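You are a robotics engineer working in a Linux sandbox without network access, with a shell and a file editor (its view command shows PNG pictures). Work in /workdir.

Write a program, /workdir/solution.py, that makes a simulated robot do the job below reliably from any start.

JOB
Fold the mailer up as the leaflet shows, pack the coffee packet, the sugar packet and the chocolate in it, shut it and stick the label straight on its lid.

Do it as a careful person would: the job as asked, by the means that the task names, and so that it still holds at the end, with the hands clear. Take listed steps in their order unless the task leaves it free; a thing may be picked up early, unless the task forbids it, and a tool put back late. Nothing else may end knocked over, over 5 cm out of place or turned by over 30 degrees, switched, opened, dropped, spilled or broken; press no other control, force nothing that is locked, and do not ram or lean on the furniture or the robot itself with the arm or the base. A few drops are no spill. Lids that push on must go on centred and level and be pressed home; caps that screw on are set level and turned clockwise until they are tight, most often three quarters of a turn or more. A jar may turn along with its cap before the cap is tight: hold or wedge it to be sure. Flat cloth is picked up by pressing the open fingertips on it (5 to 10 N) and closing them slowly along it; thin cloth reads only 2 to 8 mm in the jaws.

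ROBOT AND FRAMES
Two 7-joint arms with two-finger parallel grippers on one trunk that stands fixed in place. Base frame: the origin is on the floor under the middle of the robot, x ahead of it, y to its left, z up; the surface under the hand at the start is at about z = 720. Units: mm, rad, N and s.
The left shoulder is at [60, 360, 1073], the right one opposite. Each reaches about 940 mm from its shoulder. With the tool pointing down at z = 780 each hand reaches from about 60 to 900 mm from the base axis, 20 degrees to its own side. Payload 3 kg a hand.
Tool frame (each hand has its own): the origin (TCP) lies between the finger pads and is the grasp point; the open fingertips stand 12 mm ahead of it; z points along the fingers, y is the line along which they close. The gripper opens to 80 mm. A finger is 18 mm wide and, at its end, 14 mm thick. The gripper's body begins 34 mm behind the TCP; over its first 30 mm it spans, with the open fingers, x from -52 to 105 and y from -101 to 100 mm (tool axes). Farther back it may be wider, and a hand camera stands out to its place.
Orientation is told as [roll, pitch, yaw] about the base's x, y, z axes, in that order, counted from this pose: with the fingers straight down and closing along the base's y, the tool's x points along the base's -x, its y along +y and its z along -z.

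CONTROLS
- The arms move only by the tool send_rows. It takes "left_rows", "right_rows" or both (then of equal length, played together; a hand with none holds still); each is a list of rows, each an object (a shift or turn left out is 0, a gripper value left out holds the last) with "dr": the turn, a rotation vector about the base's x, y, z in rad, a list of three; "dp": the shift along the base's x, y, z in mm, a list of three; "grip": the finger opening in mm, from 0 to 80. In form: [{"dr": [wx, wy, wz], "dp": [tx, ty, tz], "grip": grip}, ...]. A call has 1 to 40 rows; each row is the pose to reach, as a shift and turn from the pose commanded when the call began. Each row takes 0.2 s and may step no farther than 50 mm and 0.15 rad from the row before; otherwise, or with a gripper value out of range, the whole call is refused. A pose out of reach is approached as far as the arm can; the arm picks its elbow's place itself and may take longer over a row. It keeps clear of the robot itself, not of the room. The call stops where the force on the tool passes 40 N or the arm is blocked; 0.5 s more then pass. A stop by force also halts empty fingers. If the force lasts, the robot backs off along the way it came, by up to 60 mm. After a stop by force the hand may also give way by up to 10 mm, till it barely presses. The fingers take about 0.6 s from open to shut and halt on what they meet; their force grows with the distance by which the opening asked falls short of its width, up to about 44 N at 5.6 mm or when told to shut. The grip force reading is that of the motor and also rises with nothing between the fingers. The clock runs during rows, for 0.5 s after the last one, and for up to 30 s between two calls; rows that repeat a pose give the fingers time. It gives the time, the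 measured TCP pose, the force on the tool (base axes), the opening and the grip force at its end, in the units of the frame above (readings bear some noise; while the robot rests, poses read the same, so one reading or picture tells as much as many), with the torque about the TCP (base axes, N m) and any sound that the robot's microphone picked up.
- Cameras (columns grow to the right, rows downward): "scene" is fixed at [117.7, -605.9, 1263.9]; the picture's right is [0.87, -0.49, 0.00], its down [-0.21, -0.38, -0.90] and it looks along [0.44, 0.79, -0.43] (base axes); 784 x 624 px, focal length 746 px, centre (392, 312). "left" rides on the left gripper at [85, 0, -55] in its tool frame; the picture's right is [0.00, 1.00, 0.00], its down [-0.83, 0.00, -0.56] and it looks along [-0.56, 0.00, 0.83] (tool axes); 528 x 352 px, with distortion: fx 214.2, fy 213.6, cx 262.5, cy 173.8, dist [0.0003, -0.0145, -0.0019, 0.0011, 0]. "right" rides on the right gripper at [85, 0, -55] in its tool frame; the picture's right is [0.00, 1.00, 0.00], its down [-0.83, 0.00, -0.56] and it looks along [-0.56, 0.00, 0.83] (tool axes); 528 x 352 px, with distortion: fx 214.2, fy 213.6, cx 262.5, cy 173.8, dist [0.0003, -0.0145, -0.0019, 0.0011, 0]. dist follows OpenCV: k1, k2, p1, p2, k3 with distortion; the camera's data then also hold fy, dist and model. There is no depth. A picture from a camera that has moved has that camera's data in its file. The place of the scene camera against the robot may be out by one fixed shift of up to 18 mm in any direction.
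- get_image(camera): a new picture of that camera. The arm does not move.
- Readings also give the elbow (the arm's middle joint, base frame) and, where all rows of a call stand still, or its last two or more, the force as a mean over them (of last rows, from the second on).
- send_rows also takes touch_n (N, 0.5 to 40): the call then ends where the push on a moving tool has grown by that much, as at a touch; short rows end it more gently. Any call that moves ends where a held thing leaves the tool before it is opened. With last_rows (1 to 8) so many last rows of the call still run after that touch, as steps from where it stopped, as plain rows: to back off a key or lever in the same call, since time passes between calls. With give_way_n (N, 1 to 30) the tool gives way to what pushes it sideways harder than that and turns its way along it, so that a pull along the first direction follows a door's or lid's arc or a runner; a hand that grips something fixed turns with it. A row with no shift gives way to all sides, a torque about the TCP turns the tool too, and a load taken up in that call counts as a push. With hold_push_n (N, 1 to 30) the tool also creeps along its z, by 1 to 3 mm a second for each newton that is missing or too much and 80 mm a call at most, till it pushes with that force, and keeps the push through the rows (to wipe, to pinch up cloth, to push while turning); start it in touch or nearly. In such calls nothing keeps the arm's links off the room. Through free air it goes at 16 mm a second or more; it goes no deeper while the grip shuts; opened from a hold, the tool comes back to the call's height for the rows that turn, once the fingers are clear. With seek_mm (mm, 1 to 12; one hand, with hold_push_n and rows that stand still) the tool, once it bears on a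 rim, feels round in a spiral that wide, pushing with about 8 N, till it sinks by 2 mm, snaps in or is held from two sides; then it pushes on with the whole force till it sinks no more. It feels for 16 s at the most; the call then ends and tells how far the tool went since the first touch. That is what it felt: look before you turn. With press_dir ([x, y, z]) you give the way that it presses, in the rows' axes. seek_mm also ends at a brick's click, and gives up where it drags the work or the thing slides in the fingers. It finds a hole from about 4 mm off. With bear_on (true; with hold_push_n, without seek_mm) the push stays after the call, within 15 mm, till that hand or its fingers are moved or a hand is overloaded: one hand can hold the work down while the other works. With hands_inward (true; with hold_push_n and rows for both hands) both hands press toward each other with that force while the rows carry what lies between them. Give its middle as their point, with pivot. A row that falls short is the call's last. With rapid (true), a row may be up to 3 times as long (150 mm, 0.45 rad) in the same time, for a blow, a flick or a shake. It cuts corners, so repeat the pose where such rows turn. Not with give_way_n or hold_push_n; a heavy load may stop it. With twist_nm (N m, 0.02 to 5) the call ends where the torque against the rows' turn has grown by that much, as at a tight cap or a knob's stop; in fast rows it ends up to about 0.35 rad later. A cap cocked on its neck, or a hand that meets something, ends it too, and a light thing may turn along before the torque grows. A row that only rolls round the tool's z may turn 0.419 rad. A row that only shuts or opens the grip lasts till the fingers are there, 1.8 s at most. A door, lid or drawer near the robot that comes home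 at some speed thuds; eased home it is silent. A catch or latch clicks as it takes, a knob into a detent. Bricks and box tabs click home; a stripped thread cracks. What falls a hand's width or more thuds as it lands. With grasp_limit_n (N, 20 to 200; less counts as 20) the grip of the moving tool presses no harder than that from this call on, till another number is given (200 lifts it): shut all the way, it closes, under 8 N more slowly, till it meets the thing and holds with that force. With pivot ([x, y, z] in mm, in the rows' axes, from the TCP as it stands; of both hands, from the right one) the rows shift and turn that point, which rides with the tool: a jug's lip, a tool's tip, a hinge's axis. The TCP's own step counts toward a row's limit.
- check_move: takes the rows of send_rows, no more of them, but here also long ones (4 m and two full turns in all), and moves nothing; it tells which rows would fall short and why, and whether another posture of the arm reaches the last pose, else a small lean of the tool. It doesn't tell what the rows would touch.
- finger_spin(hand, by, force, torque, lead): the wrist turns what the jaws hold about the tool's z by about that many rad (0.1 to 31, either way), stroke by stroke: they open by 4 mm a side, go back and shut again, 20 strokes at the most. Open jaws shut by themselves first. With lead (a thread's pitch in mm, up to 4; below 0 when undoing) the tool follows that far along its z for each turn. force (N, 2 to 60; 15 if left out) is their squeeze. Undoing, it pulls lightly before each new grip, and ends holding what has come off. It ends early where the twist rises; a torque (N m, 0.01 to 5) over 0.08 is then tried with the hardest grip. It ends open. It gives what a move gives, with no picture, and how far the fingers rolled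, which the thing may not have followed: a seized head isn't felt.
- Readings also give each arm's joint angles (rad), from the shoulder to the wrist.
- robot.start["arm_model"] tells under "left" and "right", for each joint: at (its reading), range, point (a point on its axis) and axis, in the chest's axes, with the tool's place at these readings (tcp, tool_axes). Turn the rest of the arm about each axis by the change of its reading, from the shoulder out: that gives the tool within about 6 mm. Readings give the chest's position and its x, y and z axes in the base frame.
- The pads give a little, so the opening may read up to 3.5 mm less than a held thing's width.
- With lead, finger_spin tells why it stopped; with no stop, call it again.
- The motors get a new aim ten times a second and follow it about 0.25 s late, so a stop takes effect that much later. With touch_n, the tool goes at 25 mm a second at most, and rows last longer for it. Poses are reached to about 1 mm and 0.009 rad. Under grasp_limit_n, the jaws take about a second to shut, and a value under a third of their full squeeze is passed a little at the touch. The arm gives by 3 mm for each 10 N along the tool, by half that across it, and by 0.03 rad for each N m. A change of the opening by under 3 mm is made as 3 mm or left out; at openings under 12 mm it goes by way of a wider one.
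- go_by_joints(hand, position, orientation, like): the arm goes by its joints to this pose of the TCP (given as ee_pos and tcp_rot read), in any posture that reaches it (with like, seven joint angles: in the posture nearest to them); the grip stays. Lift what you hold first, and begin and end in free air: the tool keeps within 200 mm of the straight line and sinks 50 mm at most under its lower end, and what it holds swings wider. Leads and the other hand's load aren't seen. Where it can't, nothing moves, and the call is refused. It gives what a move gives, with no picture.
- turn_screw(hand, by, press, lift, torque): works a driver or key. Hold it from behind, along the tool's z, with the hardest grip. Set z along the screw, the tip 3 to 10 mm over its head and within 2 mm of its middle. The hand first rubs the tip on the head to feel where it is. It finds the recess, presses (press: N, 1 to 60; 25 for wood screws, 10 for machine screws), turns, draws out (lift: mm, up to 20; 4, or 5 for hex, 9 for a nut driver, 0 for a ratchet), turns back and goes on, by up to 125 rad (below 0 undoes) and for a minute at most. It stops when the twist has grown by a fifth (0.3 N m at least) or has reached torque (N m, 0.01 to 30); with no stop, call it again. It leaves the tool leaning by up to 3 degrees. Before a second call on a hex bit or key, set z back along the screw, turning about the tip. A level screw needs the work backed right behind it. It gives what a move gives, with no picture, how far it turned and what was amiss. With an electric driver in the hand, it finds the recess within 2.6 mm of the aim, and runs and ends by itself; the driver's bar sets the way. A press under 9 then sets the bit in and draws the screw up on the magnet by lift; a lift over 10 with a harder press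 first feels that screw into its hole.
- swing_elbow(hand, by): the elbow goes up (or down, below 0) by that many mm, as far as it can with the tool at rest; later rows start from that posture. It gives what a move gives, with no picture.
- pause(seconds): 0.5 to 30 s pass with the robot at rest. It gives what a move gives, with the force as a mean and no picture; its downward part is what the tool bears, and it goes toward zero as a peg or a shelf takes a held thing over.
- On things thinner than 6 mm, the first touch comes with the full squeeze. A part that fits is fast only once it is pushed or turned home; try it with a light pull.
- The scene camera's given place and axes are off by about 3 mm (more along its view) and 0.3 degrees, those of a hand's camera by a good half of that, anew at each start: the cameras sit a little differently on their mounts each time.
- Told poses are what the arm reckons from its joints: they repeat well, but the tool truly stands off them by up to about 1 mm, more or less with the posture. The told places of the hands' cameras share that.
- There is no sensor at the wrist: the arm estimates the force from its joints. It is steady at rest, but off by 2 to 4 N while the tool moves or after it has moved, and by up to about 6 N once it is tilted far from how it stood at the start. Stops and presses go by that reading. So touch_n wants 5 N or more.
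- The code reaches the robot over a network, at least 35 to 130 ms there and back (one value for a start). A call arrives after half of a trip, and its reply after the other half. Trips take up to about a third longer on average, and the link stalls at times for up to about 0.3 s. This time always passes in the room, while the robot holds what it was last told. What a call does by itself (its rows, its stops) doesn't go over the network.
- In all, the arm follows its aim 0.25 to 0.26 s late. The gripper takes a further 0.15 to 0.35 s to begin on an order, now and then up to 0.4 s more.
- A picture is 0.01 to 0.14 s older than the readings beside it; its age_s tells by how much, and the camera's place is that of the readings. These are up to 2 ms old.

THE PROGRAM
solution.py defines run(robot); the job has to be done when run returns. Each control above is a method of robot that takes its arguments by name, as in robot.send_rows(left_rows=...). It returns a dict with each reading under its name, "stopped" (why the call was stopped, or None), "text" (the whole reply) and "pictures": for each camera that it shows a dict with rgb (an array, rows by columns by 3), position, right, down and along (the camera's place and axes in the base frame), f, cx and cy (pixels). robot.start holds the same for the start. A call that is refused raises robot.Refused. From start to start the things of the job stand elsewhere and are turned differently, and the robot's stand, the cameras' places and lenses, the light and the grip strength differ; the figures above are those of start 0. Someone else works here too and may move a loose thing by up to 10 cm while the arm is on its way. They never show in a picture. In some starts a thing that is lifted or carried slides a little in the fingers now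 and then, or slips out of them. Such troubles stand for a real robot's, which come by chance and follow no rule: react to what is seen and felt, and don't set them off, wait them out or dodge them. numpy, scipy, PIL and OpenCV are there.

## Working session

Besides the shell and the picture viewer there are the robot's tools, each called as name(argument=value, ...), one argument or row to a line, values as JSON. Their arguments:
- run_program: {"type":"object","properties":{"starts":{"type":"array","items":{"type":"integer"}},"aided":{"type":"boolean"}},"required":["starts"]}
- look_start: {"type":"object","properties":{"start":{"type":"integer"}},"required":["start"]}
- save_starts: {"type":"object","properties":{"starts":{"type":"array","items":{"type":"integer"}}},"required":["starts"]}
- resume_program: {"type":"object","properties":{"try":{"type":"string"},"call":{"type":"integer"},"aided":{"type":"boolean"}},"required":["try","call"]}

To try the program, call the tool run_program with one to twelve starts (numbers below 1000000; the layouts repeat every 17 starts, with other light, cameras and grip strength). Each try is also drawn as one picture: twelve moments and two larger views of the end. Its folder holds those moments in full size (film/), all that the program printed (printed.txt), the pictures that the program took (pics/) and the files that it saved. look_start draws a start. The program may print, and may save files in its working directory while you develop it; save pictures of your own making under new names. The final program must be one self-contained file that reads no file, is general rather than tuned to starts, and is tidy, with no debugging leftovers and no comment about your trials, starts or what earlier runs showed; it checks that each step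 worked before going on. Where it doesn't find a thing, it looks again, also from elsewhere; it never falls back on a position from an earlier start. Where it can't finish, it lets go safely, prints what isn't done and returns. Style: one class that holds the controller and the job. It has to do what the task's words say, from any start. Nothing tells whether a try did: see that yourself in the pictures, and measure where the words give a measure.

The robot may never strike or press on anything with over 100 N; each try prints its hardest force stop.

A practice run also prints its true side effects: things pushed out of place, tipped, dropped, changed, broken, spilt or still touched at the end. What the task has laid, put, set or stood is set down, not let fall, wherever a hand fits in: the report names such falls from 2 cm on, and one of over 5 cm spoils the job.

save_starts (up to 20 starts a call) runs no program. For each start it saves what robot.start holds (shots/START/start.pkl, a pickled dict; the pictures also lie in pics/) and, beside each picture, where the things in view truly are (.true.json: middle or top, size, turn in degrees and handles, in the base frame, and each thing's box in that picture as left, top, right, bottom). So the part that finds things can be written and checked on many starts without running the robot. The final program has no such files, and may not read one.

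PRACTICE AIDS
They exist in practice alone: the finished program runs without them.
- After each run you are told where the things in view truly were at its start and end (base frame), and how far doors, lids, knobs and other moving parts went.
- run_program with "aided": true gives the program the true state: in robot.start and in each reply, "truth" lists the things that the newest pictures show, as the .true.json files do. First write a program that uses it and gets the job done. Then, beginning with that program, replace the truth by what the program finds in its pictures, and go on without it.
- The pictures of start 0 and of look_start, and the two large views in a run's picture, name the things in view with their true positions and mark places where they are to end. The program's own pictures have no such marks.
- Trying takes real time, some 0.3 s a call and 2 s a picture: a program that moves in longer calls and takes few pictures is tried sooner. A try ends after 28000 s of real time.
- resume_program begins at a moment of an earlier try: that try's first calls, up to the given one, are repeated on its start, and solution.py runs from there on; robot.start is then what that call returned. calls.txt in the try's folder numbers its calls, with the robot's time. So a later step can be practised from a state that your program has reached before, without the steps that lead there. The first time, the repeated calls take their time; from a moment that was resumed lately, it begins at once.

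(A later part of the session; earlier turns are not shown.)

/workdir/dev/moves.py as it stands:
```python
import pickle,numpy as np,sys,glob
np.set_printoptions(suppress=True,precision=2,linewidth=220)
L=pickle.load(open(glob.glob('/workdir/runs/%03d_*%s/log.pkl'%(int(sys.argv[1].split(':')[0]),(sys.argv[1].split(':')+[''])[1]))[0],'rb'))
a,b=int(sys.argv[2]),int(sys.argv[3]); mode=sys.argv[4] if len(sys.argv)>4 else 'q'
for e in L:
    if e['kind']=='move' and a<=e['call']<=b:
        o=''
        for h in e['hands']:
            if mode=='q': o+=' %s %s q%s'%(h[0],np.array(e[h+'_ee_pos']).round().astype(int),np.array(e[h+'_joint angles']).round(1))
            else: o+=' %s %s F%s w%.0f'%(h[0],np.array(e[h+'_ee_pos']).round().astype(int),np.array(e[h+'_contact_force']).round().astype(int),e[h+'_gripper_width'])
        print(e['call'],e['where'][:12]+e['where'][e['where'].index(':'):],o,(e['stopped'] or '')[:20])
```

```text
truly, parts that move: mailer left inner wall turns from 90 (shut) to 0 (open) degrees: 0 at the start, 0 to 107.8 on the way, 99.8 at the end; mailer left wall top turns from 90 (shut) to 0 (open) degrees: 0 at the start, 0 to 99.6 on the way, 79.6 at the end; mailer left front ear turns from 90 (shut) to 0 (open) degrees: -0 at the start, -0 to 144.5 on the way, 89.6 at the end; mailer left outer wall turns from 90 (shut) to 0 (open) degrees: 0 at the start, -0.1 to 90.3 on the way, 89.7 at the end; mailer right back ear turns from 90 (shut) to 0 (open) degrees: 0 at the start, -52.6 to 152.9 on the way, 89.6 at the end; mailer back wall turns from 90 (shut) to 0 (open) degrees: -0 at the start, -1.4 to 154.3 on the way, 90.5 at the end; mailer right lid wing turns from 90 (shut) to 0 (open) degrees: 0 at the start, -97.5 to 144.5 on the way,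 89.2 at the end; mailer lid turns from 90 (shut) to 0 (open) degrees: 0 at the start, -5.2 to 91.5 on the way, 91.5 at the end
 get_under_wing c66 [488 -22 -94] e[ 4.5 -1.2 -1.1] q0.65 LW=13(17)
 raise_back_wal c107 [444 -23 -80] e[-2.5  0.7  0.1] q0.84 back=118 LBE=-3(-28)
 back_wall_stan c132 [437 -24 -77] e[-1.9  0.5 -0.2] q0.87 back=94 LBE=-12(-28)
   SHORT right  row 9 (row 9: joint 5, 6 at its end (1 is at the shoulder); short by 27.0 mm and 0.017 rad) cross:810
   SHORT right  row 1 (row 1: joint 5, 6 at its end (1 is at the shoulder); short by 27.0 mm and 0.017 rad) cross:815
  TROUBLE c514 a pose is out of reach [('lay_label', 1494), ('cross', 815)]
   SHORT right  row 1 (row 1: joint 5, 6 at its end (1 is at the shoulder); short by 4.0 mm and 0.017 rad) back_off:863
   SHORT right  row 1 (row 1: joint 5, 6 at its end (1 is at the shoulder); short by 5.0 mm and 0.122 rad) back_off:867
  CHECK c527 label_on_lid ()
DONE

start 66: the program ran to its end; ended at 1144 s after 589 calls; force stops 0; side effects: none; picture: runs/111_start66/film.png
truly, at the start (base frame, mm): mailer middle [400.0, 101.0, 721.0], turned -84.0 degrees; coffee packet middle [452.0, 454.0, 738.0], turned -87.0 degrees; mailer inside top [404.0, 102.0, 723.0], turned -84.0 degrees; sugar packet middle [540.0, 454.0, 737.0], turned -92.0 degrees; chocolate middle [628.0, 454.0, 736.0], turned -88.0 degrees; label middle [581.0, -237.0, 795.0], turned -92.0 degrees; mailer right back ear middle [518.0, -23.0, 721.0], turned to 0.0 degrees (shut 90.0, open 0.0); order board middle [547.0, 454.0, 735.0], turned -90.0 degrees; mailer right outer wall middle [416.0, -43.0, 721.0], turned to 0.0 degrees (shut 90.0, open 0.0); mailer right wall top middle [420.0, -82.0, 721.0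], turned to 0.0 degrees (shut 90.0, open 0.0); mailer right inner wall middle [424.0, -121.0, 721.0], turned to 0.0 degrees (shut 90.0, open 0.0); mailer right lid wing middle [623.0, 0.0, 721.0], turned to 0.0 degrees (shut 90.0, open 0.0); mailer left inner wall middle [376.0, 324.0, 721.0], turned to 0.0 degrees (shut 90.0, open 0.0); mailer back wall middle [505.0, 113.0, 721.0], turned to -0.0 degrees (shut 90.0, open 0.0); mailer right front ear middle [311.0, -45.0, 721.0], turned to -0.0 degrees (shut 90.0, open 0.0); label feeder middle [607.0, -237.0, 757.0], turned -92.0 degrees
truly, at the end (base frame, mm): label middle [463.0, -17.0, 794.0], turned -90.0 degrees; mailer right wall top middle [459.0, -104.0, 795.0], turned to 80.4 degrees (shut 90.0, open 0.0); mailer left wall top middle [457.0, 106.0, 795.0], turned to 80.2 degrees (shut 90.0, open 0.0); mailer right lid wing middle [460.0, -96.0, 764.0], turned to 89.2 degrees (shut 90.0, open 0.0); mailer left lid wing middle [458.0, 98.0, 765.0], turned to 89.2 degrees (shut 90.0, open 0.0); mailer right outer wall middle [459.0, -108.0, 758.0], turned to 89.7 degrees (shut 90.0, open 0.0); mailer left outer wall middle [457.0, 109.0, 758.0], turned to 89.7 degrees (shut 90.0, open 0.0); mailer right inner wall middle [459.0, -100.0, 760.0], turned to 99.0 degrees (shut 90.0, open 0.0); mailer left inner wall middle [457.0, 102.0, 760.0], turned to 99.1 degrees (shut 90.0, open 0.0); label feeder middle [607.0, -237.0, 757.0], turned -92.0 degrees; mailer lid middle [459.0, 1.0, 792.0], turned to 91.5 degrees (shut 90.0, open 0.0); mailer front wall middle [388.0, 0.0, 758.0], turned to 89.4 degrees (shut 90.0, open 0.0); mailer back wall middle [527.0, 1.0, 758.0], turned to 90.5 degrees (shut 90.0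, open 0.0); order board middle [547.0, 454.0, 735.0], turned -90.0 degrees; corn mill crank middle [460.0, -629.0, 905.0], turned to -0.0 degrees (shut 0.0, open 360.0)
truly, parts that move: mailer right back ear turns from 90 (shut) to 0 (open) degrees: 0 at the start, -46.6 to 151.7 on the way, 89.6 at the end; mailer right outer wall turns from 90 (shut) to 0 (open) degrees: 0 at the start, 0 to 90.4 on the way, 89.7 at the end; mailer right wall top turns from 90 (shut) to 0 (open) degrees: 0 at the start, -0.1 to 99.6 on the way, 80.4 at the end; mailer right inner wall turns from 90 (shut) to 0 (open) degrees: 0 at the start, 0 to 108.9 on the way, 99 at the end; mailer right lid wing turns from 90 (shut) to 0 (open) degrees: 0 at the start, -96.8 to 147.6 on the way, 89.2 at the end; mailer left inner wall turns from 90 (shut) to 0 (open) degrees: 0 at the start, 0 to 109.6 on the way, 99.1 at the end; mailer back wall turns from 90 (shut) to 0 (open) degrees: -0 at the start, -1.2 to 152.5 on the way, 90.5 at the end; mailer right front ear turns from 90 (shut) to 0 (open) degrees: -0 at the start, -0 to 143 on the way, 89.6 at the end
 back_wall_stan c137 [369  99 -80] e[ 0.6  0.8 -0.1] q0.86 back=92 RBE=4(-24)
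 blank_is_tippe c142 [396 105 -80] e[1.4 1.2 0. ] q0.75 base=77(72) back=82(72) lift=1(11)
   RESUME c288 stopped in row 3 (right hand): the held thing left the tool; the comma
  TROUBLE c379 stopped in row 9 (left hand): the held thing left the tool; the commanded pose is now the measured one [('put_in_box', 1377)]
  CHECK c390 is_packed ('coffee packet',)
 lay_label c538 [458   6 -90] e[-1.   5.1 -0.6] q0.89 
DONE

start 52: the program ran to its end; ended at 1114 s after 565 calls; force stops 0; side effects: none; picture: runs/111_start52/film.png
truly, at the start (base frame, mm): mailer middle [502.0, -48.0, 721.0], turned -85.0 degrees; coffee packet middle [772.0, 346.0, 738.0], turned 82.0 degrees; mailer inside top [506.0, -48.0, 723.0], turned -85.0 degrees; sugar packet middle [685.0, 363.0, 737.0], turned 77.0 degrees; chocolate middle [599.0, 380.0, 736.0], turned 81.0 degrees; label middle [669.0, -373.0, 795.0], turned -108.0 degrees; mailer right back ear middle [617.0, -176.0, 721.0], turned to 0.0 degrees (shut 90.0, open 0.0); mailer back wall middle [607.0, -40.0, 721.0], turned to -0.0 degrees (shut 90.0, open 0.0); order board middle [678.0, 365.0, 735.0], turned 79.0 degrees; mailer right lid wing middle [722.0, -156.0, 721.0], turned to 0.0 degrees (shut 90.0, open 0.0); mailer right outer wall middle [514.0, -193.0, 721.0], turned to 0.0 degrees (shut 90.0, open 0.0); mailer right wall top middle [517.0, -233.0, 721.0], turned to 0.0 degrees (shut 90.0, open 0.0); mailer lid middle [711.0, -32.0, 721.0], turned to 0.0 degrees (shut 90.0, open 0.0); mailer right inner wall middle [520.0, -272.0, 721.0], turned to 0.0 degrees (shut 90.0, open 0.0); mailer left inner wall middle [484.0, 175.0, 721.0], turned to 0.0 degrees (shut 90.0, open 0.0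); mailer left back ear middle [595.0, 96.0, 721.0], turned to 0.0 degrees (shut 90.0, open 0.0)
truly, at the end (base frame, mm): label middle [459.0, -19.0, 794.0], turned -90.0 degrees; mailer right wall top middle [459.0, -107.0, 795.0], turned to 80.8 degrees (shut 90.0, open 0.0); mailer left wall top middle [460.0, 103.0, 795.0], turned to 80.1 degrees (shut 90.0, open 0.0); mailer right lid wing middle [460.0, -99.0, 764.0], turned to 89.2 degrees (shut 90.0, open 0.0); mailer left lid wing middle [461.0, 95.0, 765.0], turned to 89.2 degrees (shut 90.0, open 0.0); mailer right outer wall middle [459.0, -111.0, 758.0], turned to 89.7 degrees (shut 90.0, open 0.0); mailer left outer wall middle [460.0, 106.0, 758.0], turned to 89.7 degrees (shut 90.0, open 0.0); mailer right inner wall middle [459.0, -103.0, 760.0], turned to 98.6 degrees (shut 90.0, open 0.0); mailer left inner wall middle [460.0, 99.0, 760.0], turned to 99.3 degrees (shut 90.0, open 0.0); mailer lid middle [460.0, -2.0, 792.0], turned to 91.5 degrees (shut 90.0, open 0.0); mailer front wall middle [390.0, -2.0, 758.0], turned to 89.3 degrees (shut 90.0, open 0.0); mailer back wall middle [528.0, -2.0, 758.0], turned to 90.5 degrees (shut 90.0, open 0.0); label feeder middle [694.0, -381.0, 757.0], turned -108.0 degrees; order board middle [678.0, 365.0, 735.0], turned 79.0 degrees
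truly, parts that move: mailer right back ear turns from 90 (shut) to 0 (open) degrees: 0 at the start, -51.3 to 152.8 on the way, 89.6 at the end; mailer back wall turns from 90 (shut) to 0 (open) degrees: -0 at the start, -1.3 to 153.9 on the way, 90.5 at the end; mailer right lid wing turns from 90 (shut) to 0 (open) degrees: 0 at the start, -96.8 to 142.9 on the way, 89.2 at the end; mailer right outer wall turns from 90 (shut) to 0 (open) degrees: 0 at the start, 0 to 90.3 on the way, 89.7 at the end; mailer right wall top turns from 90 (shut) to 0 (open) degrees: 0 at the start, -0.1 to 99.8 on the way, 80.8 at the end; mailer lid turns from 90 (shut) to 0 (open) degrees: 0 at the start, -4.7 to 91.5 on the way, 91.5 at the end; mailer right inner wall turns from 90 (shut) to 0 (open) degrees: 0 at the start, 0 to 105 on the way, 98.6 at the end; mailer left inner wall turns from 90 (shut) to 0 (open) degrees: 0 at the start, 0 to 106.7 on the way, 99.3 at the end
 side_wall_is_l c358 [474  -7 -88] e[0.  5.6 0.3] q0.75 LOW=95(90) LWT=75(80) LIW=105(100)
 lay_label c515 [456   6 -91] e[-3.5  8.4 -0.8] q0.81 
DONE

start 56: the program ran to its end; ended at 1328 s after 675 calls; force stops 0; side effects: none; picture: runs/111_start56/film.png
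truly, at the start (base frame, mm): mailer middle [503.0, -68.0, 721.0], turned -60.0 degrees; coffee packet middle [572.0, 337.0, 738.0], turned -99.0 degrees; mailer inside top [506.0, -66.0, 723.0], turned -60.0 degrees; sugar packet middle [658.0, 319.0, 737.0], turned -104.0 degrees; chocolate middle [744.0, 301.0, 736.0], turned -100.0 degrees; label middle [669.0, -431.0, 795.0], turned -122.0 degrees; mailer right inner wall middle [616.0, -261.0, 721.0], turned to 0.0 degrees (shut 90.0, open 0.0); mailer right wall top middle [597.0, -227.0, 721.0], turned to 0.0 degrees (shut 90.0, open 0.0); mailer right outer wall middle [576.0, -193.0, 721.0], turned to 0.0 degrees (shut 90.0, open 0.0); label feeder middle [691.0, -445.0, 757.0], turned -122.0 degrees; mailer right back ear middle [662.0, -132.0, 721.0], turned to 0.0 degrees (shut 90.0, open 0.0); order board middle [665.0, 318.0, 735.0], turned -102.0 degrees; mailer right front ear middle [482.0, -238.0, 721.0], turned to -0.0 degrees (shut 90.0, open 0.0); mailer left lid wing middle [621.0, 146.0, 721.0], turned to 0.0 degrees (shut 90.0, open 0.0); mailer left back ear middle [524.0, 103.0, 721.0], turned to 0.0 degrees (shut 90.0, open 0.0); mailer right lid wing middle [747.0, -69.0, 721.0], turned to 0.0 degrees (shut 90.0, open 0.0)
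truly, at the end (base frame, mm): mailer middle [457.0, -4.0, 721.0], turned -90.0 degrees; label middle [458.0, -23.0, 794.0], turned -90.0 degrees; mailer right wall top middle [458.0, -109.0, 795.0], turned to 80.9 degrees (shut 90.0, open 0.0); mailer left wall top middle [457.0, 101.0, 795.0], turned to 80.6 degrees (shut 90.0, open 0.0); mailer left lid wing middle [458.0, 94.0, 765.0], turned to 89.2 degrees (shut 90.0, open 0.0); mailer right outer wall middle [458.0, -112.0, 758.0], turned to 89.7 degrees (shut 90.0, open 0.0); mailer left outer wall middle [457.0, 105.0, 758.0], turned to 89.7 degrees (shut 90.0, open 0.0); mailer right inner wall middle [458.0, -105.0, 760.0], turned to 98.4 degrees (shut 90.0, open 0.0); mailer left inner wall middle [457.0, 98.0, 760.0], turned to 98.8 degrees (shut 90.0, open 0.0); mailer lid middle [458.0, -4.0, 792.0], turned to 91.2 degrees (shut 90.0, open 0.0); mailer front wall middle [388.0, -4.0, 758.0], turned to 89.3 degrees (shut 90.0, open 0.0); mailer tuck flap middle [391.0, -4.0, 757.0], turned to 88.4 degrees (shut 90.0, open 0.0); mailer back wall middle [526.0, -4.0, 758.0], turned to 90.7 degrees (shut 90.0, open 0.0); order board middle [665.0, 318.0, 735.0], turned -102.0 degrees; label feeder middle [691.0, -445.0, 757.0], turned -122.0 degrees
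truly, parts that move: mailer right inner wall turns from 90 (shut) to 0 (open) degrees: 0 at the start, -0.2 to 104.3 on the way, 98.4 at the end; mailer right wall top turns from 90 (shut) to 0 (open) degrees: 0 at the start, -0.2 to 99.5 on the way, 80.9 at the end; mailer right outer wall turns from 90 (shut) to 0 (open) degrees: 0 at the start, 0 to 90.4 on the way, 89.7 at the end; mailer right back ear turns from 90 (shut) to 0 (open) degrees: 0 at the start, -48 to 153.5 on the way, 89.6 at the end; mailer right front ear turns from 90 (shut) to 0 (open) degrees: -0 at the start, -0 to 145.6 on the way, 89.6 at the end; mailer left lid wing turns from 90 (shut) to 0 (open) degrees: 0 at the start, -95.4 to 146.6 on the way, 89.2 at the end; mailer left back ear turns from 90 (shut) to 0 (open) degrees: 0 at the start, -48 to 151.8 on the way, 89.6 at the end; mailer right lid wing turns from 90 (shut) to 0 (open) degrees: 0 at the start, -99 to 145.9 on the way, 89.2 at the end
   RESUME c355 stopped in row 31 (right hand): the held thing left the tool; the comm
   RESUME c357 stopped in row 3 (right hand): the held thing left the tool; the comma
   heard: thud pick_up:1369
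  TROUBLE c444 stopped in row 3 (left hand): the held thing left the tool; the commanded pose is now the measured one [('put_in_box', 1373), ('pick_up', 1369)]
  CHECK c453 is_packed ('coffee packet',)
  TROUBLE c463 stopped in row 7 (left hand): the held thing left the tool; the commanded pose is now the measured one [('put_in_box', 1377)]
  CHECK c474 is_packed ('coffee packet',)
   HANDGAP 4 steady:1091
DONE

start 64: the program ran to its end; ended at 1135 s after 582 calls; force stops 0; side effects: none; picture: runs/111_start64/film.png
truly, at the start (base frame, mm): mailer middle [437.0, 31.0, 721.0], turned -97.0 degrees; coffee packet middle [730.0, 400.0, 738.0], turned 61.0 degrees; mailer inside top [441.0, 30.0, 723.0], turned -97.0 degrees; sugar packet middle [656.0, 447.0, 737.0], turned 56.0 degrees; chocolate middle [581.0, 494.0, 736.0], turned 60.0 degrees; label middle [584.0, -306.0, 795.0], turned -103.0 degrees; mailer back wall middle [541.0, 17.0, 721.0], turned to -0.0 degrees (shut 90.0, open 0.0); mailer right back ear middle [522.0, -118.0, 721.0], turned to 0.0 degrees (shut 90.0, open 0.0); mailer right outer wall middle [418.0, -113.0, 721.0], turned to 0.0 degrees (shut 90.0, open 0.0); mailer right wall top middle [413.0, -152.0, 721.0], turned to 0.0 degrees (shut 90.0, open 0.0); mailer right lid wing middle [629.0, -120.0, 721.0], turned to 0.0 degrees (shut 90.0, open 0.0); mailer right inner wall middle [407.0, -191.0, 721.0], turned to 0.0 degrees (shut 90.0, open 0.0); mailer lid middle [644.0, 4.0, 721.0], turned to 0.0 degrees (shut 90.0, open 0.0); mailer right front ear middle [316.0, -91.0, 721.0], turned to -0.0 degrees (shut 90.0, open 0.0); mailer front wall middle [332.0, 45.0, 721.0], turned to 0.0 degrees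 (shut 90.0, open 0.0); order board middle [650.0, 451.0, 735.0], turned 58.0 degrees
truly, at the end (base frame, mm): label middle [456.0, -17.0, 794.0], turned -89.0 degrees; mailer right wall top middle [457.0, -105.0, 795.0], turned to 79.4 degrees (shut 90.0, open 0.0); mailer left wall top middle [454.0, 106.0, 795.0], turned to 80.5 degrees (shut 90.0, open 0.0); mailer right lid wing middle [458.0, -97.0, 764.0], turned to 89.2 degrees (shut 90.0, open 0.0); mailer left lid wing middle [455.0, 98.0, 765.0], turned to 89.2 degrees (shut 90.0, open 0.0); mailer right outer wall middle [457.0, -108.0, 758.0], turned to 89.7 degrees (shut 90.0, open 0.0); mailer left outer wall middle [454.0, 109.0, 758.0], turned to 89.7 degrees (shut 90.0, open 0.0); mailer right inner wall middle [457.0, -101.0, 760.0], turned to 100.0 degrees (shut 90.0, open 0.0); mailer left inner wall middle [454.0, 102.0, 760.0], turned to 98.9 degrees (shut 90.0, open 0.0); mailer lid middle [457.0, 0.0, 792.0], turned to 91.4 degrees (shut 90.0, open 0.0); label feeder middle [610.0, -312.0, 757.0], turned -103.0 degrees; mailer front wall middle [386.0, -1.0, 758.0], turned to 89.3 degrees (shut 90.0, open 0.0); mailer back wall middle [524.0, 1.0, 758.0], turned to 90.6 degrees (shut 90.0, open 0.0); order board middle [650.0, 451.0, 735.0], turned 58.0 degrees; corn mill crank middle [510.0, -629.0, 905.0], turned to -0.0 degrees (shut 0.0, open 360.0)
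truly, parts that move: mailer back wall turns from 90 (shut) to 0 (open) degrees: -0 at the start, -1.3 to 153.3 on the way, 90.6 at the end; mailer right back ear turns from 90 (shut) to 0 (open) degrees: 0 at the start, -49 to 152.8 on the way, 89.6 at the end; mailer right outer wall turns from 90 (shut) to 0 (open) degrees: 0 at the start, 0 to 90.3 on the way, 89.7 at the end; mailer right wall top turns from 90 (shut) to 0 (open) degrees: 0 at the start, -0.1 to 99.7 on the way, 79.4 at the end; mailer right lid wing turns from 90 (shut) to 0 (open) degrees: 0 at the start, -96.2 to 144 on the way, 89.2 at the end; mailer right inner wall turns from 90 (shut) to 0 (open) degrees: 0 at the start, 0 to 118.7 on the way, 100 at the end; mailer lid turns from 90 (shut) to 0 (open) degrees: 0 at the start, -4.9 to 91.4 on the way, 91.4 at the end; mailer right front ear turns from 90 (shut) to 0 (open) degrees: -0 at the start, -0 to 144.6 on the way, 89.6 at the end
   RESUME c299 stopped in row 3 (right hand): the held thing left the tool; the comma
DONE

start 67: the program ran to its end; ended at 1161 s after 598 calls; force stops 0; side effects: none; picture: runs/111_start67/film.png
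truly, at the start (base frame, mm): mailer middle [402.0, 37.0, 721.0], turned -101.0 degrees; coffee packet middle [453.0, 449.0, 738.0], turned -84.0 degrees; mailer inside top [406.0, 36.0, 723.0], turned -101.0 degrees; sugar packet middle [541.0, 454.0, 737.0], turned -89.0 degrees; chocolate middle [629.0, 459.0, 736.0], turned -85.0 degrees; label middle [546.0, -284.0, 795.0], turned -83.0 degrees; mailer back wall middle [506.0, 16.0, 721.0], turned to -0.0 degrees (shut 90.0, open 0.0); mailer lid middle [607.0, -4.0, 721.0], turned to 0.0 degrees (shut 90.0, open 0.0); mailer left back ear middle [531.0, 150.0, 721.0], turned to 0.0 degrees (shut 90.0, open 0.0); mailer right back ear middle [477.0, -117.0, 721.0], turned to 0.0 degrees (shut 90.0, open 0.0); mailer left lid wing middle [633.0, 118.0, 721.0], turned to 0.0 degrees (shut 90.0, open 0.0); mailer right lid wing middle [584.0, -127.0, 721.0], turned to 0.0 degrees (shut 90.0, open 0.0); mailer left outer wall middle [430.0, 179.0, 721.0], turned to 0.0 degrees (shut 90.0, open 0.0); mailer right outer wall middle [373.0, -105.0, 721.0], turned to 0.0 degrees (shut 90.0, open 0.0); mailer tuck flap middle [706.0, -24.0, 721.0], turned to -0.0 degrees (shut 90.0, open 0.0); order board middle [548.0, 455.0, 735.0], turned -87.0 degrees
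truly, at the end (base frame, mm): label middle [458.0, -18.0, 794.0], turned -89.0 degrees; mailer left wall top middle [456.0, 106.0, 794.0], turned to 93.2 degrees (shut 90.0, open 0.0); mailer right wall top middle [459.0, -104.0, 795.0], turned to 80.1 degrees (shut 90.0, open 0.0); mailer left lid wing middle [457.0, 98.0, 765.0], turned to 89.2 degrees (shut 90.0, open 0.0); mailer left outer wall middle [456.0, 109.0, 758.0], turned to 89.6 degrees (shut 90.0, open 0.0); mailer right lid wing middle [459.0, -96.0, 764.0], turned to 89.2 degrees (shut 90.0, open 0.0); mailer right outer wall middle [459.0, -108.0, 758.0], turned to 89.7 degrees (shut 90.0, open 0.0); mailer left inner wall middle [456.0, 102.0, 758.0], turned to 86.2 degrees (shut 90.0, open 0.0); mailer right inner wall middle [459.0, -101.0, 760.0], turned to 99.2 degrees (shut 90.0, open 0.0); label feeder middle [572.0, -281.0, 757.0], turned -83.0 degrees; mailer lid middle [458.0, 1.0, 792.0], turned to 91.3 degrees (shut 90.0, open 0.0); mailer front wall middle [388.0, 0.0, 758.0], turned to 89.3 degrees (shut 90.0, open 0.0); mailer back wall middle [526.0, 2.0, 758.0], turned to 90.6 degrees (shut 90.0, open 0.0); order board middle [548.0, 455.0, 735.0], turned -87.0 degrees; corn mill crank middle [460.0, -629.0, 905.0], turned to -0.0 degrees (shut 0.0, open 360.0)
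truly, parts that move: mailer back wall turns from 90 (shut) to 0 (open) degrees: -0 at the start, -1.3 to 150.9 on the way, 90.6 at the end; mailer lid turns from 90 (shut) to 0 (open) degrees: 0 at the start, -4.9 to 91.3 on the way, 91.3 at the end; mailer left back ear turns from 90 (shut) to 0 (open) degrees: 0 at the start, -39.7 to 152.2 on the way, 89.6 at the end; mailer right back ear turns from 90 (shut) to 0 (open) degrees: 0 at the start, -39.7 to 151 on the way, 89.6 at the end; mailer left lid wing turns from 90 (shut) to 0 (open) degrees: 0 at the start, -96 to 135.9 on the way, 89.2 at the end; mailer right lid wing turns from 90 (shut) to 0 (open) degrees: 0 at the start, -96 to 144.9 on the way, 89.2 at the end; mailer left outer wall turns from 90 (shut) to 0 (open) degrees: 0 at the start, 0 to 90.3 on the way, 89.6 at the end; mailer right outer wall turns from 90 (shut) to 0 (open) degrees: 0 at the start, 0 to 90.3 on the way, 89.7 at the end
   RESUME c327 stopped in row 3 (right hand): the held thing left the tool; the comma
DONE

start 62: the program ran to its end; ended at 1179 s after 595 calls; force stops 0; side effects: none; picture: runs/111_start62/film.png
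truly, at the start (base frame, mm): mailer middle [468.0, 56.0, 721.0], turned -100.0 degrees; coffee packet middle [670.0, 275.0, 738.0], turned -5.0 degrees; mailer inside top [472.0, 56.0, 723.0], turned -100.0 degrees; sugar packet middle [682.0, 362.0, 737.0], turned -10.0 degrees; chocolate middle [693.0, 449.0, 736.0], turned -6.0 degrees; label middle [662.0, -340.0, 795.0], turned -117.0 degrees; mailer left inner wall middle [508.0, 277.0, 721.0], turned to 0.0 degrees (shut 90.0, open 0.0); order board middle [683.0, 369.0, 735.0], turned -8.0 degrees; mailer left wall top middle [501.0, 238.0, 721.0], turned to 0.0 degrees (shut 90.0, open 0.0); mailer right outer wall middle [443.0, -87.0, 721.0], turned to 0.0 degrees (shut 90.0, open 0.0); mailer right back ear middle [547.0, -96.0, 721.0], turned to 0.0 degrees (shut 90.0, open 0.0); mailer right wall top middle [436.0, -126.0, 721.0], turned to 0.0 degrees (shut 90.0, open 0.0); mailer left outer wall middle [494.0, 199.0, 721.0], turned to 0.0 degrees (shut 90.0, open 0.0); mailer right inner wall middle [429.0, -164.0, 721.0], turned to 0.0 degrees (shut 90.0, open 0.0); mailer back wall middle [572.0, 38.0, 721.0], turned to -0.0 degrees (shut 90.0, open 0.0); mailer right front ear middle [342.0, -60.0, 721.0], turned to -0.0 degrees (shut 90.0, open 0.0)
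truly, at the end (base frame, mm): label middle [454.0, -18.0, 794.0], turned -88.0 degrees; mailer left wall top middle [452.0, 104.0, 795.0], turned to 79.9 degrees (shut 90.0, open 0.0); mailer right wall top middle [458.0, -106.0, 795.0], turned to 80.3 degrees (shut 90.0, open 0.0); mailer left outer wall middle [452.0, 107.0, 758.0], turned to 89.7 degrees (shut 90.0, open 0.0); mailer right lid wing middle [458.0, -99.0, 764.0], turned to 89.2 degrees (shut 90.0, open 0.0); mailer right outer wall middle [458.0, -110.0, 758.0], turned to 89.7 degrees (shut 90.0, open 0.0); mailer left inner wall middle [452.0, 100.0, 760.0], turned to 99.5 degrees (shut 90.0, open 0.0); mailer right inner wall middle [457.0, -103.0, 760.0], turned to 99.1 degrees (shut 90.0, open 0.0); mailer lid middle [455.0, -1.0, 792.0], turned to 91.3 degrees (shut 90.0, open 0.0); mailer front wall middle [385.0, -3.0, 758.0], turned to 89.3 degrees (shut 90.0, open 0.0); mailer back wall middle [523.0, 1.0, 758.0], turned to 90.7 degrees (shut 90.0, open 0.0); label feeder middle [685.0, -352.0, 757.0], turned -117.0 degrees; order board middle [683.0, 369.0, 735.0], turned -8.0 degrees
truly, parts that move: mailer left inner wall turns from 90 (shut) to 0 (open) degrees: 0 at the start, 0 to 110.2 on the way, 99.5 at the end; mailer left wall top turns from 90 (shut) to 0 (open) degrees: 0 at the start, 0 to 99.5 on the way, 79.9 at the end; mailer right outer wall turns from 90 (shut) to 0 (open) degrees: 0 at the start, 0 to 90.3 on the way, 89.7 at the end; mailer right back ear turns from 90 (shut) to 0 (open) degrees: 0 at the start, -48.3 to 150.3 on the way, 89.6 at the end; mailer right wall top turns from 90 (shut) to 0 (open) degrees: 0 at the start, -0.1 to 99.7 on the way, 80.3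 at the end; mailer left outer wall turns from 90 (shut) to 0 (open) degrees: 0 at the start, 0 to 90.3 on the way, 89.7 at the end; mailer right inner wall turns from 90 (shut) to 0 (open) degrees: 0 at the start, 0 to 110.2 on the way, 99.1 at the end; mailer back wall turns from 90 (shut) to 0 (open) degrees: -0 at the start, -1.3 to 153.1 on the way, 90.7 at the end
   RESUME c325 stopped in row 3 (right hand): the held thing left the tool; the comma
DONE
```

```bash
cd /workdir; cp -r fin fin_111; cd dev; python moves.py 111:t59 505 530 q; python moves.py 111:t66 370 392 f; python moves.py 111:t56 436 476 f | grep -E "pick_up|put_in|back_off"
```

```text
506 follow:1473:1473  r [ 618 -373  803] q[-0.8  0.7  0.7  2.1 -2.6  0.2  0.5] 
507 follow:1473:1473  r [ 627 -372  821] q[-0.8  0.7  0.7  2.1 -2.5  0.2  0.4] 
508 peel_label:1:1479  r [ 628 -372  824] q[-0.8  0.7  0.7  2.1 -2.5  0.2  0.4] 
509 follow:1473:1473  r [ 674 -366  918] q[ 0.4  0.6 -0.6  1.7 -2.3 -0.6  0.7] 
510 holds_label::1483  r [ 674 -367  918] q[ 0.4  0.6 -0.6  1.7 -2.3 -0.6  0.7] 
513 cross:810:810  r [484 -78 990] q[ 1.7  0.5 -1.2  2.  -2.9 -0.6  2. ] 
514 cross:815:815  r [479 -72 992] q[ 1.7  0.5 -1.2  2.  -2.9 -0.6  2. ] 
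515 back_off:869:869  l [ 444  214 1009] q[ 1.  -0.5 -0.8  2.7 -0.1  0.7 -1.2] 
516 back_off:861:861  r [479 -72 993] q[ 1.7  0.5 -1.2  2.  -2.9 -0.6  2. ] 
517 back_off:863:863  r [ 475  -73 1000] q[ 1.8  0.4 -1.3  2.  -2.9 -0.6  2. ] 
518 back_off:867:867  r [ 475  -73 1000] q[ 1.8  0.4 -1.3  2.  -2.9 -0.6  2. ] 
523 back_off:869:869  r [ 444 -216 1010] q[ 1.5 -1.  -1.2  2.6 -0.8  1.  -0.7] 
528 holds_label::1483  r [ 444 -216 1010] q[ 1.  -0.5 -0.7  2.7 -0.   0.8 -1.3] 
375 pick_up:1362:1362  l [451 464 797] F[1 0 2] w64 
376 pick_up:1363:1363  l [452 463 751] F[3 0 2] w64 
377 pick_up:1367:1367  l [452 463 751] F[3 0 2] w50 
378 pick_up:1369:1369  l [452 462 862] F[1 0 0] w50 
379 put_in_box:1:1377  l [449 339 861] F[0 1 1] w33 stopped in row 9 (le
380 back_off:861:861  l [449 339 861] F[0 1 1] w58 
381 back_off:863:863  l [449 329 910] F[1 0 0] w58 
382 back_off:867:867  l [ 449  328 1020] F[ 1 -1  0] w58 
386 back_off:869:869  l [ 460  214 1010] F[1 0 1] w80 
387 back_off:869:869  r [ 460 -216 1010] F[0 0 0] w80 
388 is_packed:13:1386  l [445  -1 880] F[1 0 1] w80 
390 is_packed:13:1388  l [447 310 890] F[ 0 -2  1] w80 
391 home_in:945:945  l [ 501  370 1021] F[0 0 1] w80 
441 pick_up:1362:1362  l [572 345 797] F[0 1 0] w67 
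442 pick_up:1363:1363  l [572 346 752] F[0 2 1] w64 
443 pick_up:1367:1367  l [572 346 752] F[-1  2  1] w50 
444 pick_up:1369:1369  l [572 347 861] F[-1  1  0] w36 stopped in row 3 (le
445 back_off:861:861  l [572 346 861] F[ 0  1 -1] w61 
446 back_off:863:863  l [572 347 911] F[0 1 0] w61 
447 back_off:867:867  l [ 572  346 1020] F[0 1 0] w61 
449 back_off:869:869  l [ 459  212 1010] F[0 1 0] w80 
450 back_off:869:869  r [ 459 -216 1010] F[1 0 0] w80 
459 pick_up:1362:1362  l [572 348 796] F[-1  2  0] w65 
460 pick_up:1363:1363  l [572 349 752] F[-1  1  1] w65 
461 pick_up:1367:1367  l [572 349 752] F[-1  0  1] w50 
462 pick_up:1369:1369  l [572 349 861] F[-2  2 -2] w50 
463 put_in_box:1:1377  l [510 328 861] F[-1  0 -1] w30 stopped in row 7 (le
464 back_off:861:861  l [510 328 861] F[-1  0 -1] w55 
465 back_off:863:863  l [510 322 910] F[-1  1 -1] w55 
466 back_off:867:867  l [ 510  322 1021] F[0 1 0] w55 
470 back_off:869:869  l [ 459  213 1010] F[0 1 0] w80 
471 back_off:869:869  r [ 459 -217 1010] F[ 0 -2 -1] w80 
```

View /workdir/runs/111_start56/film.png

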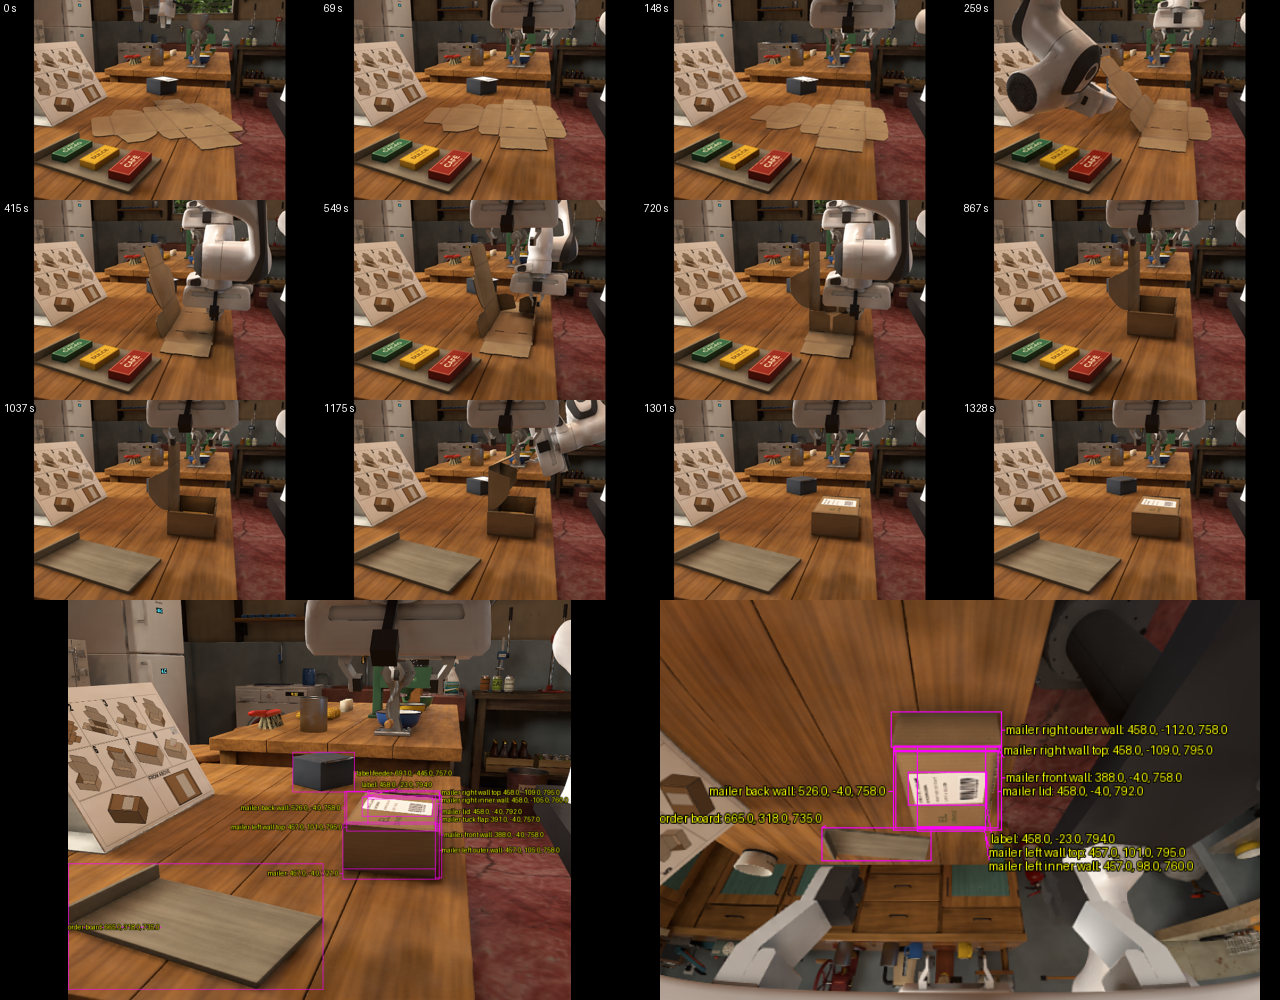

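```bash
cd /workdir/runs; grep -E "TROUBLE.*(pick_up|put_in_box)" -A3 */dev.txt | grep -E "TROUBLE|CHECK" | sed -E 's/the commanded pose is now the measured one//' | cut -c1-210; grep -l "^#9" */dev.txt | wc -l; grep -c "^#[678]" */dev.txt | awk -F: '{s+=$2} END {print s}'
```

```text
104_start28/dev.txt:  TROUBLE c435 stopped in row 3 (left hand): the held thing left the tool;  [('put_in_box', 1337), ('pick_up', 1333)]
104_start28/dev.txt-  CHECK c443 is_packed ('chocolate',)
110_start43/dev.txt:  TROUBLE c663 stopped in row 3 (left hand): the held thing left the tool;  [('put_in_box', 1364), ('pick_up', 1360)]
110_start43/dev.txt-  CHECK c672 is_packed ('chocolate',)
110_start47/dev.txt:  TROUBLE c400 stopped in row 4 (left hand): the held thing left the tool;  [('put_in_box', 1370)]
110_start47/dev.txt-  CHECK c411 is_packed ('coffee packet',)
111_start56/dev.txt:  TROUBLE c444 stopped in row 3 (left hand): the held thing left the tool;  [('put_in_box', 1373), ('pick_up', 1369)]
111_start56/dev.txt-  CHECK c453 is_packed ('coffee packet',)
111_start56/dev.txt:  TROUBLE c463 stopped in row 7 (left hand): the held thing left the tool;  [('put_in_box', 1377)]
111_start56/dev.txt-  CHECK c474 is_packed ('coffee packet',)
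111_start66/dev.txt:  TROUBLE c379 stopped in row 9 (left hand): the held thing left the tool;  [('put_in_box', 1377)]
111_start66/dev.txt-  CHECK c390 is_packed ('coffee packet',)
42
126
```

```bash
cd /workdir/dev; for s in 55 60 51 53 57 59 66 52 56 64 67 62; do echo == $s; python moves.py 111:t$s 480 680 q | grep -E "follow:1473|cross:810|lay_label:14:149[5-8]|lay_label:149" | tail -9 | grep " r \[" | sed -n '1,9p' | cut -d' ' -f1,4- | tr '\n' '|' | cut -c1-520; echo; done
```

```text
== 55
565 r [ 450 -444  855] q[ 1.1 -0.9 -1.8  2.8 -2.4  0.5 -0.1] |568 r [ 442 -444  804] q[ 1.5 -0.6 -2.1  2.7 -2.9  0.4  0.6] |569 r [ 451 -443  820] q[ 1.4 -0.7 -2.   2.7 -2.7  0.4  0.3] |571 r [ 497 -447  918] q[ 1.1 -0.2 -1.6  2.7 -1.3  0.  -0.7] |575 r [ 451  -25 1004] q[ 1.4 -0.1 -0.7  2.5 -0.8  0.5 -0.2] |577 r [446 -23 931] q[ 1.9  0.1 -1.1  2.5 -1.7  0.5  0.8] |578 r [447 -24 889] q[ 1.8  0.3 -1.1  2.4 -1.8  0.3  1. ] |579 r [413 -23 819] q[ 1.8  0.5 -0.9  2.4 -1.9  0.3  1.3] |

== 60
546 r [ 544 -369  855] q[-1.   0.4  0.8  2.4 -2.6  0.2  0.8] |547 r [ 537 -369  802] q[-0.9  0.5  0.8  2.4 -2.6  0.4  0.7] |548 r [ 546 -370  821] q[-0.9  0.5  0.8  2.4 -2.6  0.3  0.7] |550 r [ 594 -374  916] q[-0.8  0.2  0.6  2.5 -1.   0.1 -0.7] |554 r [ 447  -21 1004] q[-0.2 -0.2  1.   2.5 -0.4  0.4 -0.5] |556 r [444 -21 931] q[-0.8 -0.8  1.6  2.6 -0.7 -0.1  0.2] |557 r [444 -21 889] q[-0.9 -0.9  1.8  2.6 -0.6 -0.2  0.2] |558 r [410 -22 819] q[-0.9 -1.1  1.9  2.6 -0.5 -0.3  0.3] |

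== 51
532 r [ 556 -216  855] q[-1.   0.7  1.1  2.4 -2.3  0.4  0.1] |534 r [ 550 -218  804] q[-0.6  0.6  0.8  2.3 -2.6  0.3  0.6] |535 r [ 559 -215  820] q[-0.6  0.6  0.8  2.3 -2.6  0.3  0.6] |537 r [ 603 -200  919] q[-0.5  0.3  0.6  2.4 -0.9  0.1 -0.9] |541 r [ 450  -18 1003] q[-0.1 -0.2  0.9  2.5 -0.5  0.4 -0.4] |543 r [448 -18 931] q[-0.9 -0.8  1.6  2.6 -0.8 -0.1  0.3] |544 r [446 -18 888] q[-0.9 -0.9  1.7  2.6 -0.8 -0.2  0.4] |545 r [413 -17 819] q[-0.9 -1.1  1.9  2.6 -0.6 -0.3  0.5] |

== 53
529 r [ 613 -242  855] q[-0.3  0.4  0.4  2.2 -2.2  0.2  0.6] |531 r [ 606 -241  804] q[-0.5  0.6  0.6  2.2 -2.3  0.4  0.6] |532 r [ 615 -242  821] q[-0.5  0.6  0.6  2.2 -2.2  0.4  0.5] |534 r [ 661 -244  918] q[-0.6  0.4  0.7  2.2 -1.2  0.3 -0.5] |538 r [ 448  -22 1004] q[-0.3 -0.2  1.   2.5 -0.3  0.4 -0.5] |541 r [445 -23 930] q[-1.  -0.2  1.8  2.5 -1.7  0.4  0.8] |542 r [444 -22 890] q[-1.2 -0.4  2.   2.4 -1.8  0.3  1.1] |543 r [411 -24 819] q[-1.3 -0.6  2.2  2.4 -1.9  0.3  1.4] |

== 57
538 r [ 541 -365  855] q[-0.7  0.2  0.6  2.5 -2.   0.4  0.8] |540 r [ 534 -362  802] q[-0.9  0.5  0.9  2.5 -2.2  0.7  0.8] |541 r [ 543 -366  822] q[-0.9  0.4  0.9  2.5 -2.1  0.6  0.8] |543 r [ 582 -389  918] q[-1.1  0.2  1.   2.5 -1.3  0.3 -0.1] |547 r [ 447  -19 1004] q[-0.3 -0.3  1.1  2.5 -0.3  0.4 -0.6] |550 r [443 -17 930] q[-1.  -0.2  1.8  2.5 -1.7  0.4  0.8] |551 r [443 -19 889] q[-1.2 -0.4  2.   2.4 -1.8  0.3  1.1] |552 r [409 -19 819] q[-1.3 -0.6  2.2  2.4 -1.9  0.3  1.4] |

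== 59
506 r [ 618 -373  803] q[-0.8  0.7  0.7  2.1 -2.6  0.2  0.5] |507 r [ 627 -372  821] q[-0.8  0.7  0.7  2.1 -2.5  0.2  0.4] |509 r [ 674 -366  918] q[ 0.4  0.6 -0.6  1.7 -2.3 -0.6  0.7] |513 r [484 -78 990] q[ 1.7  0.5 -1.2  2.  -2.9 -0.6  2. ] |531 r [ 447  -19 1004] q[ 0.8 -0.1 -0.1  2.5 -0.7  0.5 -0.2] |534 r [444 -20 931] q[ 2.1  0.2 -1.3  2.5 -1.6  0.4  0.8] |535 r [443 -19 889] q[ 1.9  0.4 -1.1  2.4 -1.7  0.3  1. ] |536 r [410 -20 819] q[ 1.9  0.6 -1.   2.4 -1.9  0.3  1.3] |

== 66
531 r [ 537 -237  855] q[-0.5  0.3  0.7  2.4 -2.3  0.3  0.8] |532 r [ 530 -235  802] q[-0.5  0.5  0.7  2.4 -2.4  0.5  0.8] |533 r [ 538 -236  821] q[-0.5  0.4  0.6  2.4 -2.4  0.4  0.8] |535 r [ 587 -237  916] q[-0.5  0.2  0.6  2.4 -1.2  0.2 -0.3] |539 r [ 451  -18 1004] q[-0.2 -0.2  0.9  2.5 -0.5  0.4 -0.4] |542 r [447 -18 931] q[-1.  -0.3  1.8  2.5 -1.6  0.3  0.8] |543 r [449 -18 889] q[-1.2 -0.5  2.   2.4 -1.8  0.2  1. ] |544 r [414 -19 818] q[-1.3 -0.6  2.2  2.4 -1.9  0.3  1.4] |

== 52
507 r [ 626 -358  855] q[-0.4  0.4  0.3  2.2 -2.1  0.3  0.6] |509 r [ 619 -356  803] q[-0.7  0.6  0.6  2.2 -2.2  0.5  0.6] |510 r [ 628 -360  821] q[-0.7  0.6  0.6  2.2 -2.2  0.4  0.6] |512 r [ 673 -374  919] q[-0.8  0.4  0.7  2.2 -1.2  0.4 -0.4] |516 r [ 450  -20 1004] q[-0.3 -0.2  1.1  2.5 -0.3  0.4 -0.5] |517 r [446 -20 931] q[-0.8 -0.8  1.7  2.6 -0.5 -0.1  0.1] |518 r [447 -20 889] q[-0.9 -0.9  1.8  2.6 -0.5 -0.2  0.1] |519 r [412 -19 819] q[-0.9 -1.1  2.   2.6 -0.4 -0.3  0.2] |

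== 56
616 r [ 631 -406  855] q[-0.4  0.4  0.3  2.2 -1.9  0.4  0.6] |618 r [ 625 -401  802] q[-0.7  0.6  0.7  2.2 -2.1  0.6  0.6] |619 r [ 632 -407  822] q[-0.8  0.6  0.7  2.2 -2.   0.6  0.6] |621 r [ 672 -432  919] q[-0.9  0.4  0.8  2.1 -1.2  0.5 -0.2] |625 r [ 449  -22 1004] q[-0.4 -0.3  1.2  2.5 -0.2  0.4 -0.6] |628 r [445 -22 931] q[-1.  -0.2  1.8  2.5 -1.6  0.4  0.8] |629 r [445 -22 888] q[-1.2 -0.4  2.   2.4 -1.7  0.3  1. ] |630 r [412 -23 819] q[-1.3 -0.6  2.2  2.4 -1.9  0.3  1.4] |

== 64
524 r [ 540 -297  855] q[-0.6  0.3  0.6  2.5 -2.2  0.4  0.8] |526 r [ 533 -295  803] q[-0.8  0.5  0.9  2.5 -2.3  0.6  0.8] |527 r [ 542 -298  821] q[-0.8  0.5  0.9  2.5 -2.3  0.5  0.7] |529 r [ 586 -308  918] q[-0.9  0.2  0.9  2.4 -1.3  0.3 -0.2] |533 r [ 447  -18 1004] q[-0.3 -0.2  1.1  2.5 -0.3  0.4 -0.5] |535 r [444 -18 930] q[-1.  -0.3  1.8  2.5 -1.6  0.4  0.8] |536 r [445 -19 890] q[-1.2 -0.4  2.   2.4 -1.8  0.2  1. ] |537 r [411 -19 818] q[-1.3 -0.6  2.2  2.4 -1.9  0.3  1.4] |

== 67
544 r [ 499 -290  855] q[-1.   0.3  1.   2.5 -2.6  0.3  0.8] |545 r [ 493 -290  804] q[-1.   0.5  0.9  2.6 -2.7  0.4  0.7] |546 r [ 502 -290  821] q[-1.   0.5  0.9  2.5 -2.6  0.4  0.7] |548 r [ 549 -284  918] q[-0.8  0.1  0.7  2.6 -1.  -0.  -0.7] |552 r [ 448  -20 1004] q[-0.3 -0.3  1.1  2.5 -0.3  0.4 -0.5] |553 r [446 -20 931] q[-0.8 -0.8  1.7  2.6 -0.5 -0.1  0. ] |554 r [444 -19 889] q[-0.9 -0.9  1.8  2.6 -0.4 -0.2  0.1] |555 r [411 -20 819] q[-0.9 -1.1  2.   2.6 -0.3 -0.3  0.2] |

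== 62
540 r [ 621 -321  855] q[-0.3  0.4  0.4  2.3 -1.8  0.4  0.6] |542 r [ 615 -317  804] q[-0.6  0.6  0.6  2.2 -2.   0.6  0.7] |543 r [ 623 -321  820] q[-0.6  0.5  0.6  2.2 -2.   0.6  0.6] |545 r [ 665 -343  919] q[-0.7  0.4  0.8  2.2 -1.2  0.5 -0.1] |549 r [ 446  -20 1005] q[-0.3 -0.3  1.1  2.5 -0.3  0.4 -0.6] |550 r [444 -20 931] q[-0.8 -0.8  1.7  2.7 -0.5 -0.2  0. ] |551 r [442 -20 889] q[-0.9 -0.9  1.8  2.6 -0.4 -0.2  0.1] |552 r [409 -21 819] q[-0.9 -1.1  2.   2.6 -0.3 -0.3  0.2] |
```

```bash
cd /workdir/dev; cat x4.py; grep -n "" /workdir/runs/111_start59/calls.txt | sed -n '510,526p' | cut -c1-260; grep -E "^(51[0-9]|52[0-3])" /workdir/runs/111_start59/calls.txt | head -3 | cut -c1-200
```

```text
def exp(self):
    self.survey(); self.say('empty', self.holds_label(), self.width('right'), loud=True)
    self.peel_label(); self.say('held', self.holds_label(), self.width('right'), loud=True)
    self.see('a', cams=('scene','right'))
    self.place=np.array([470.,0,-90])
    self.move('right', holding_label(52, up=50, pitch=62), holding_label(52, up=50))
    self.see('b', cams=('scene','right','left'))
    t=self.T.get('label'); p=self.pose('right')
    self.say('label', t and (np.round(np.array(t['centre'])-p[0],1), t.get('yaw'), t.get('size')), loud=True)
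Dev.steps=lambda s:[('x',lambda:exp(s))]
510:510 1025.0 s send_rows
511:511 1025.2 s get_image
512:512 1025.5 s get_image
513:513 1028.2 s send_rows
514:514 1029.5 s send_rows
515:515 1030.3 s send_rows
516:516 1031.9 s send_rows
517:517 1032.7 s send_rows
518:518 1033.5 s send_rows
519:519 1037.1 s go_by_joints
520:520 1038.0 s go_by_joints
521:521 1039.5 s go_by_joints
522:522 1040.5 s go_by_joints
523:523 1042.5 s send_rows
524:524 1044.3 s go_by_joints
525:525 1044.4 s get_image
526:526 1044.6 s get_image
510 1025.0 s send_rows
511 1025.2 s get_image
512 1025.5 s get_image
```

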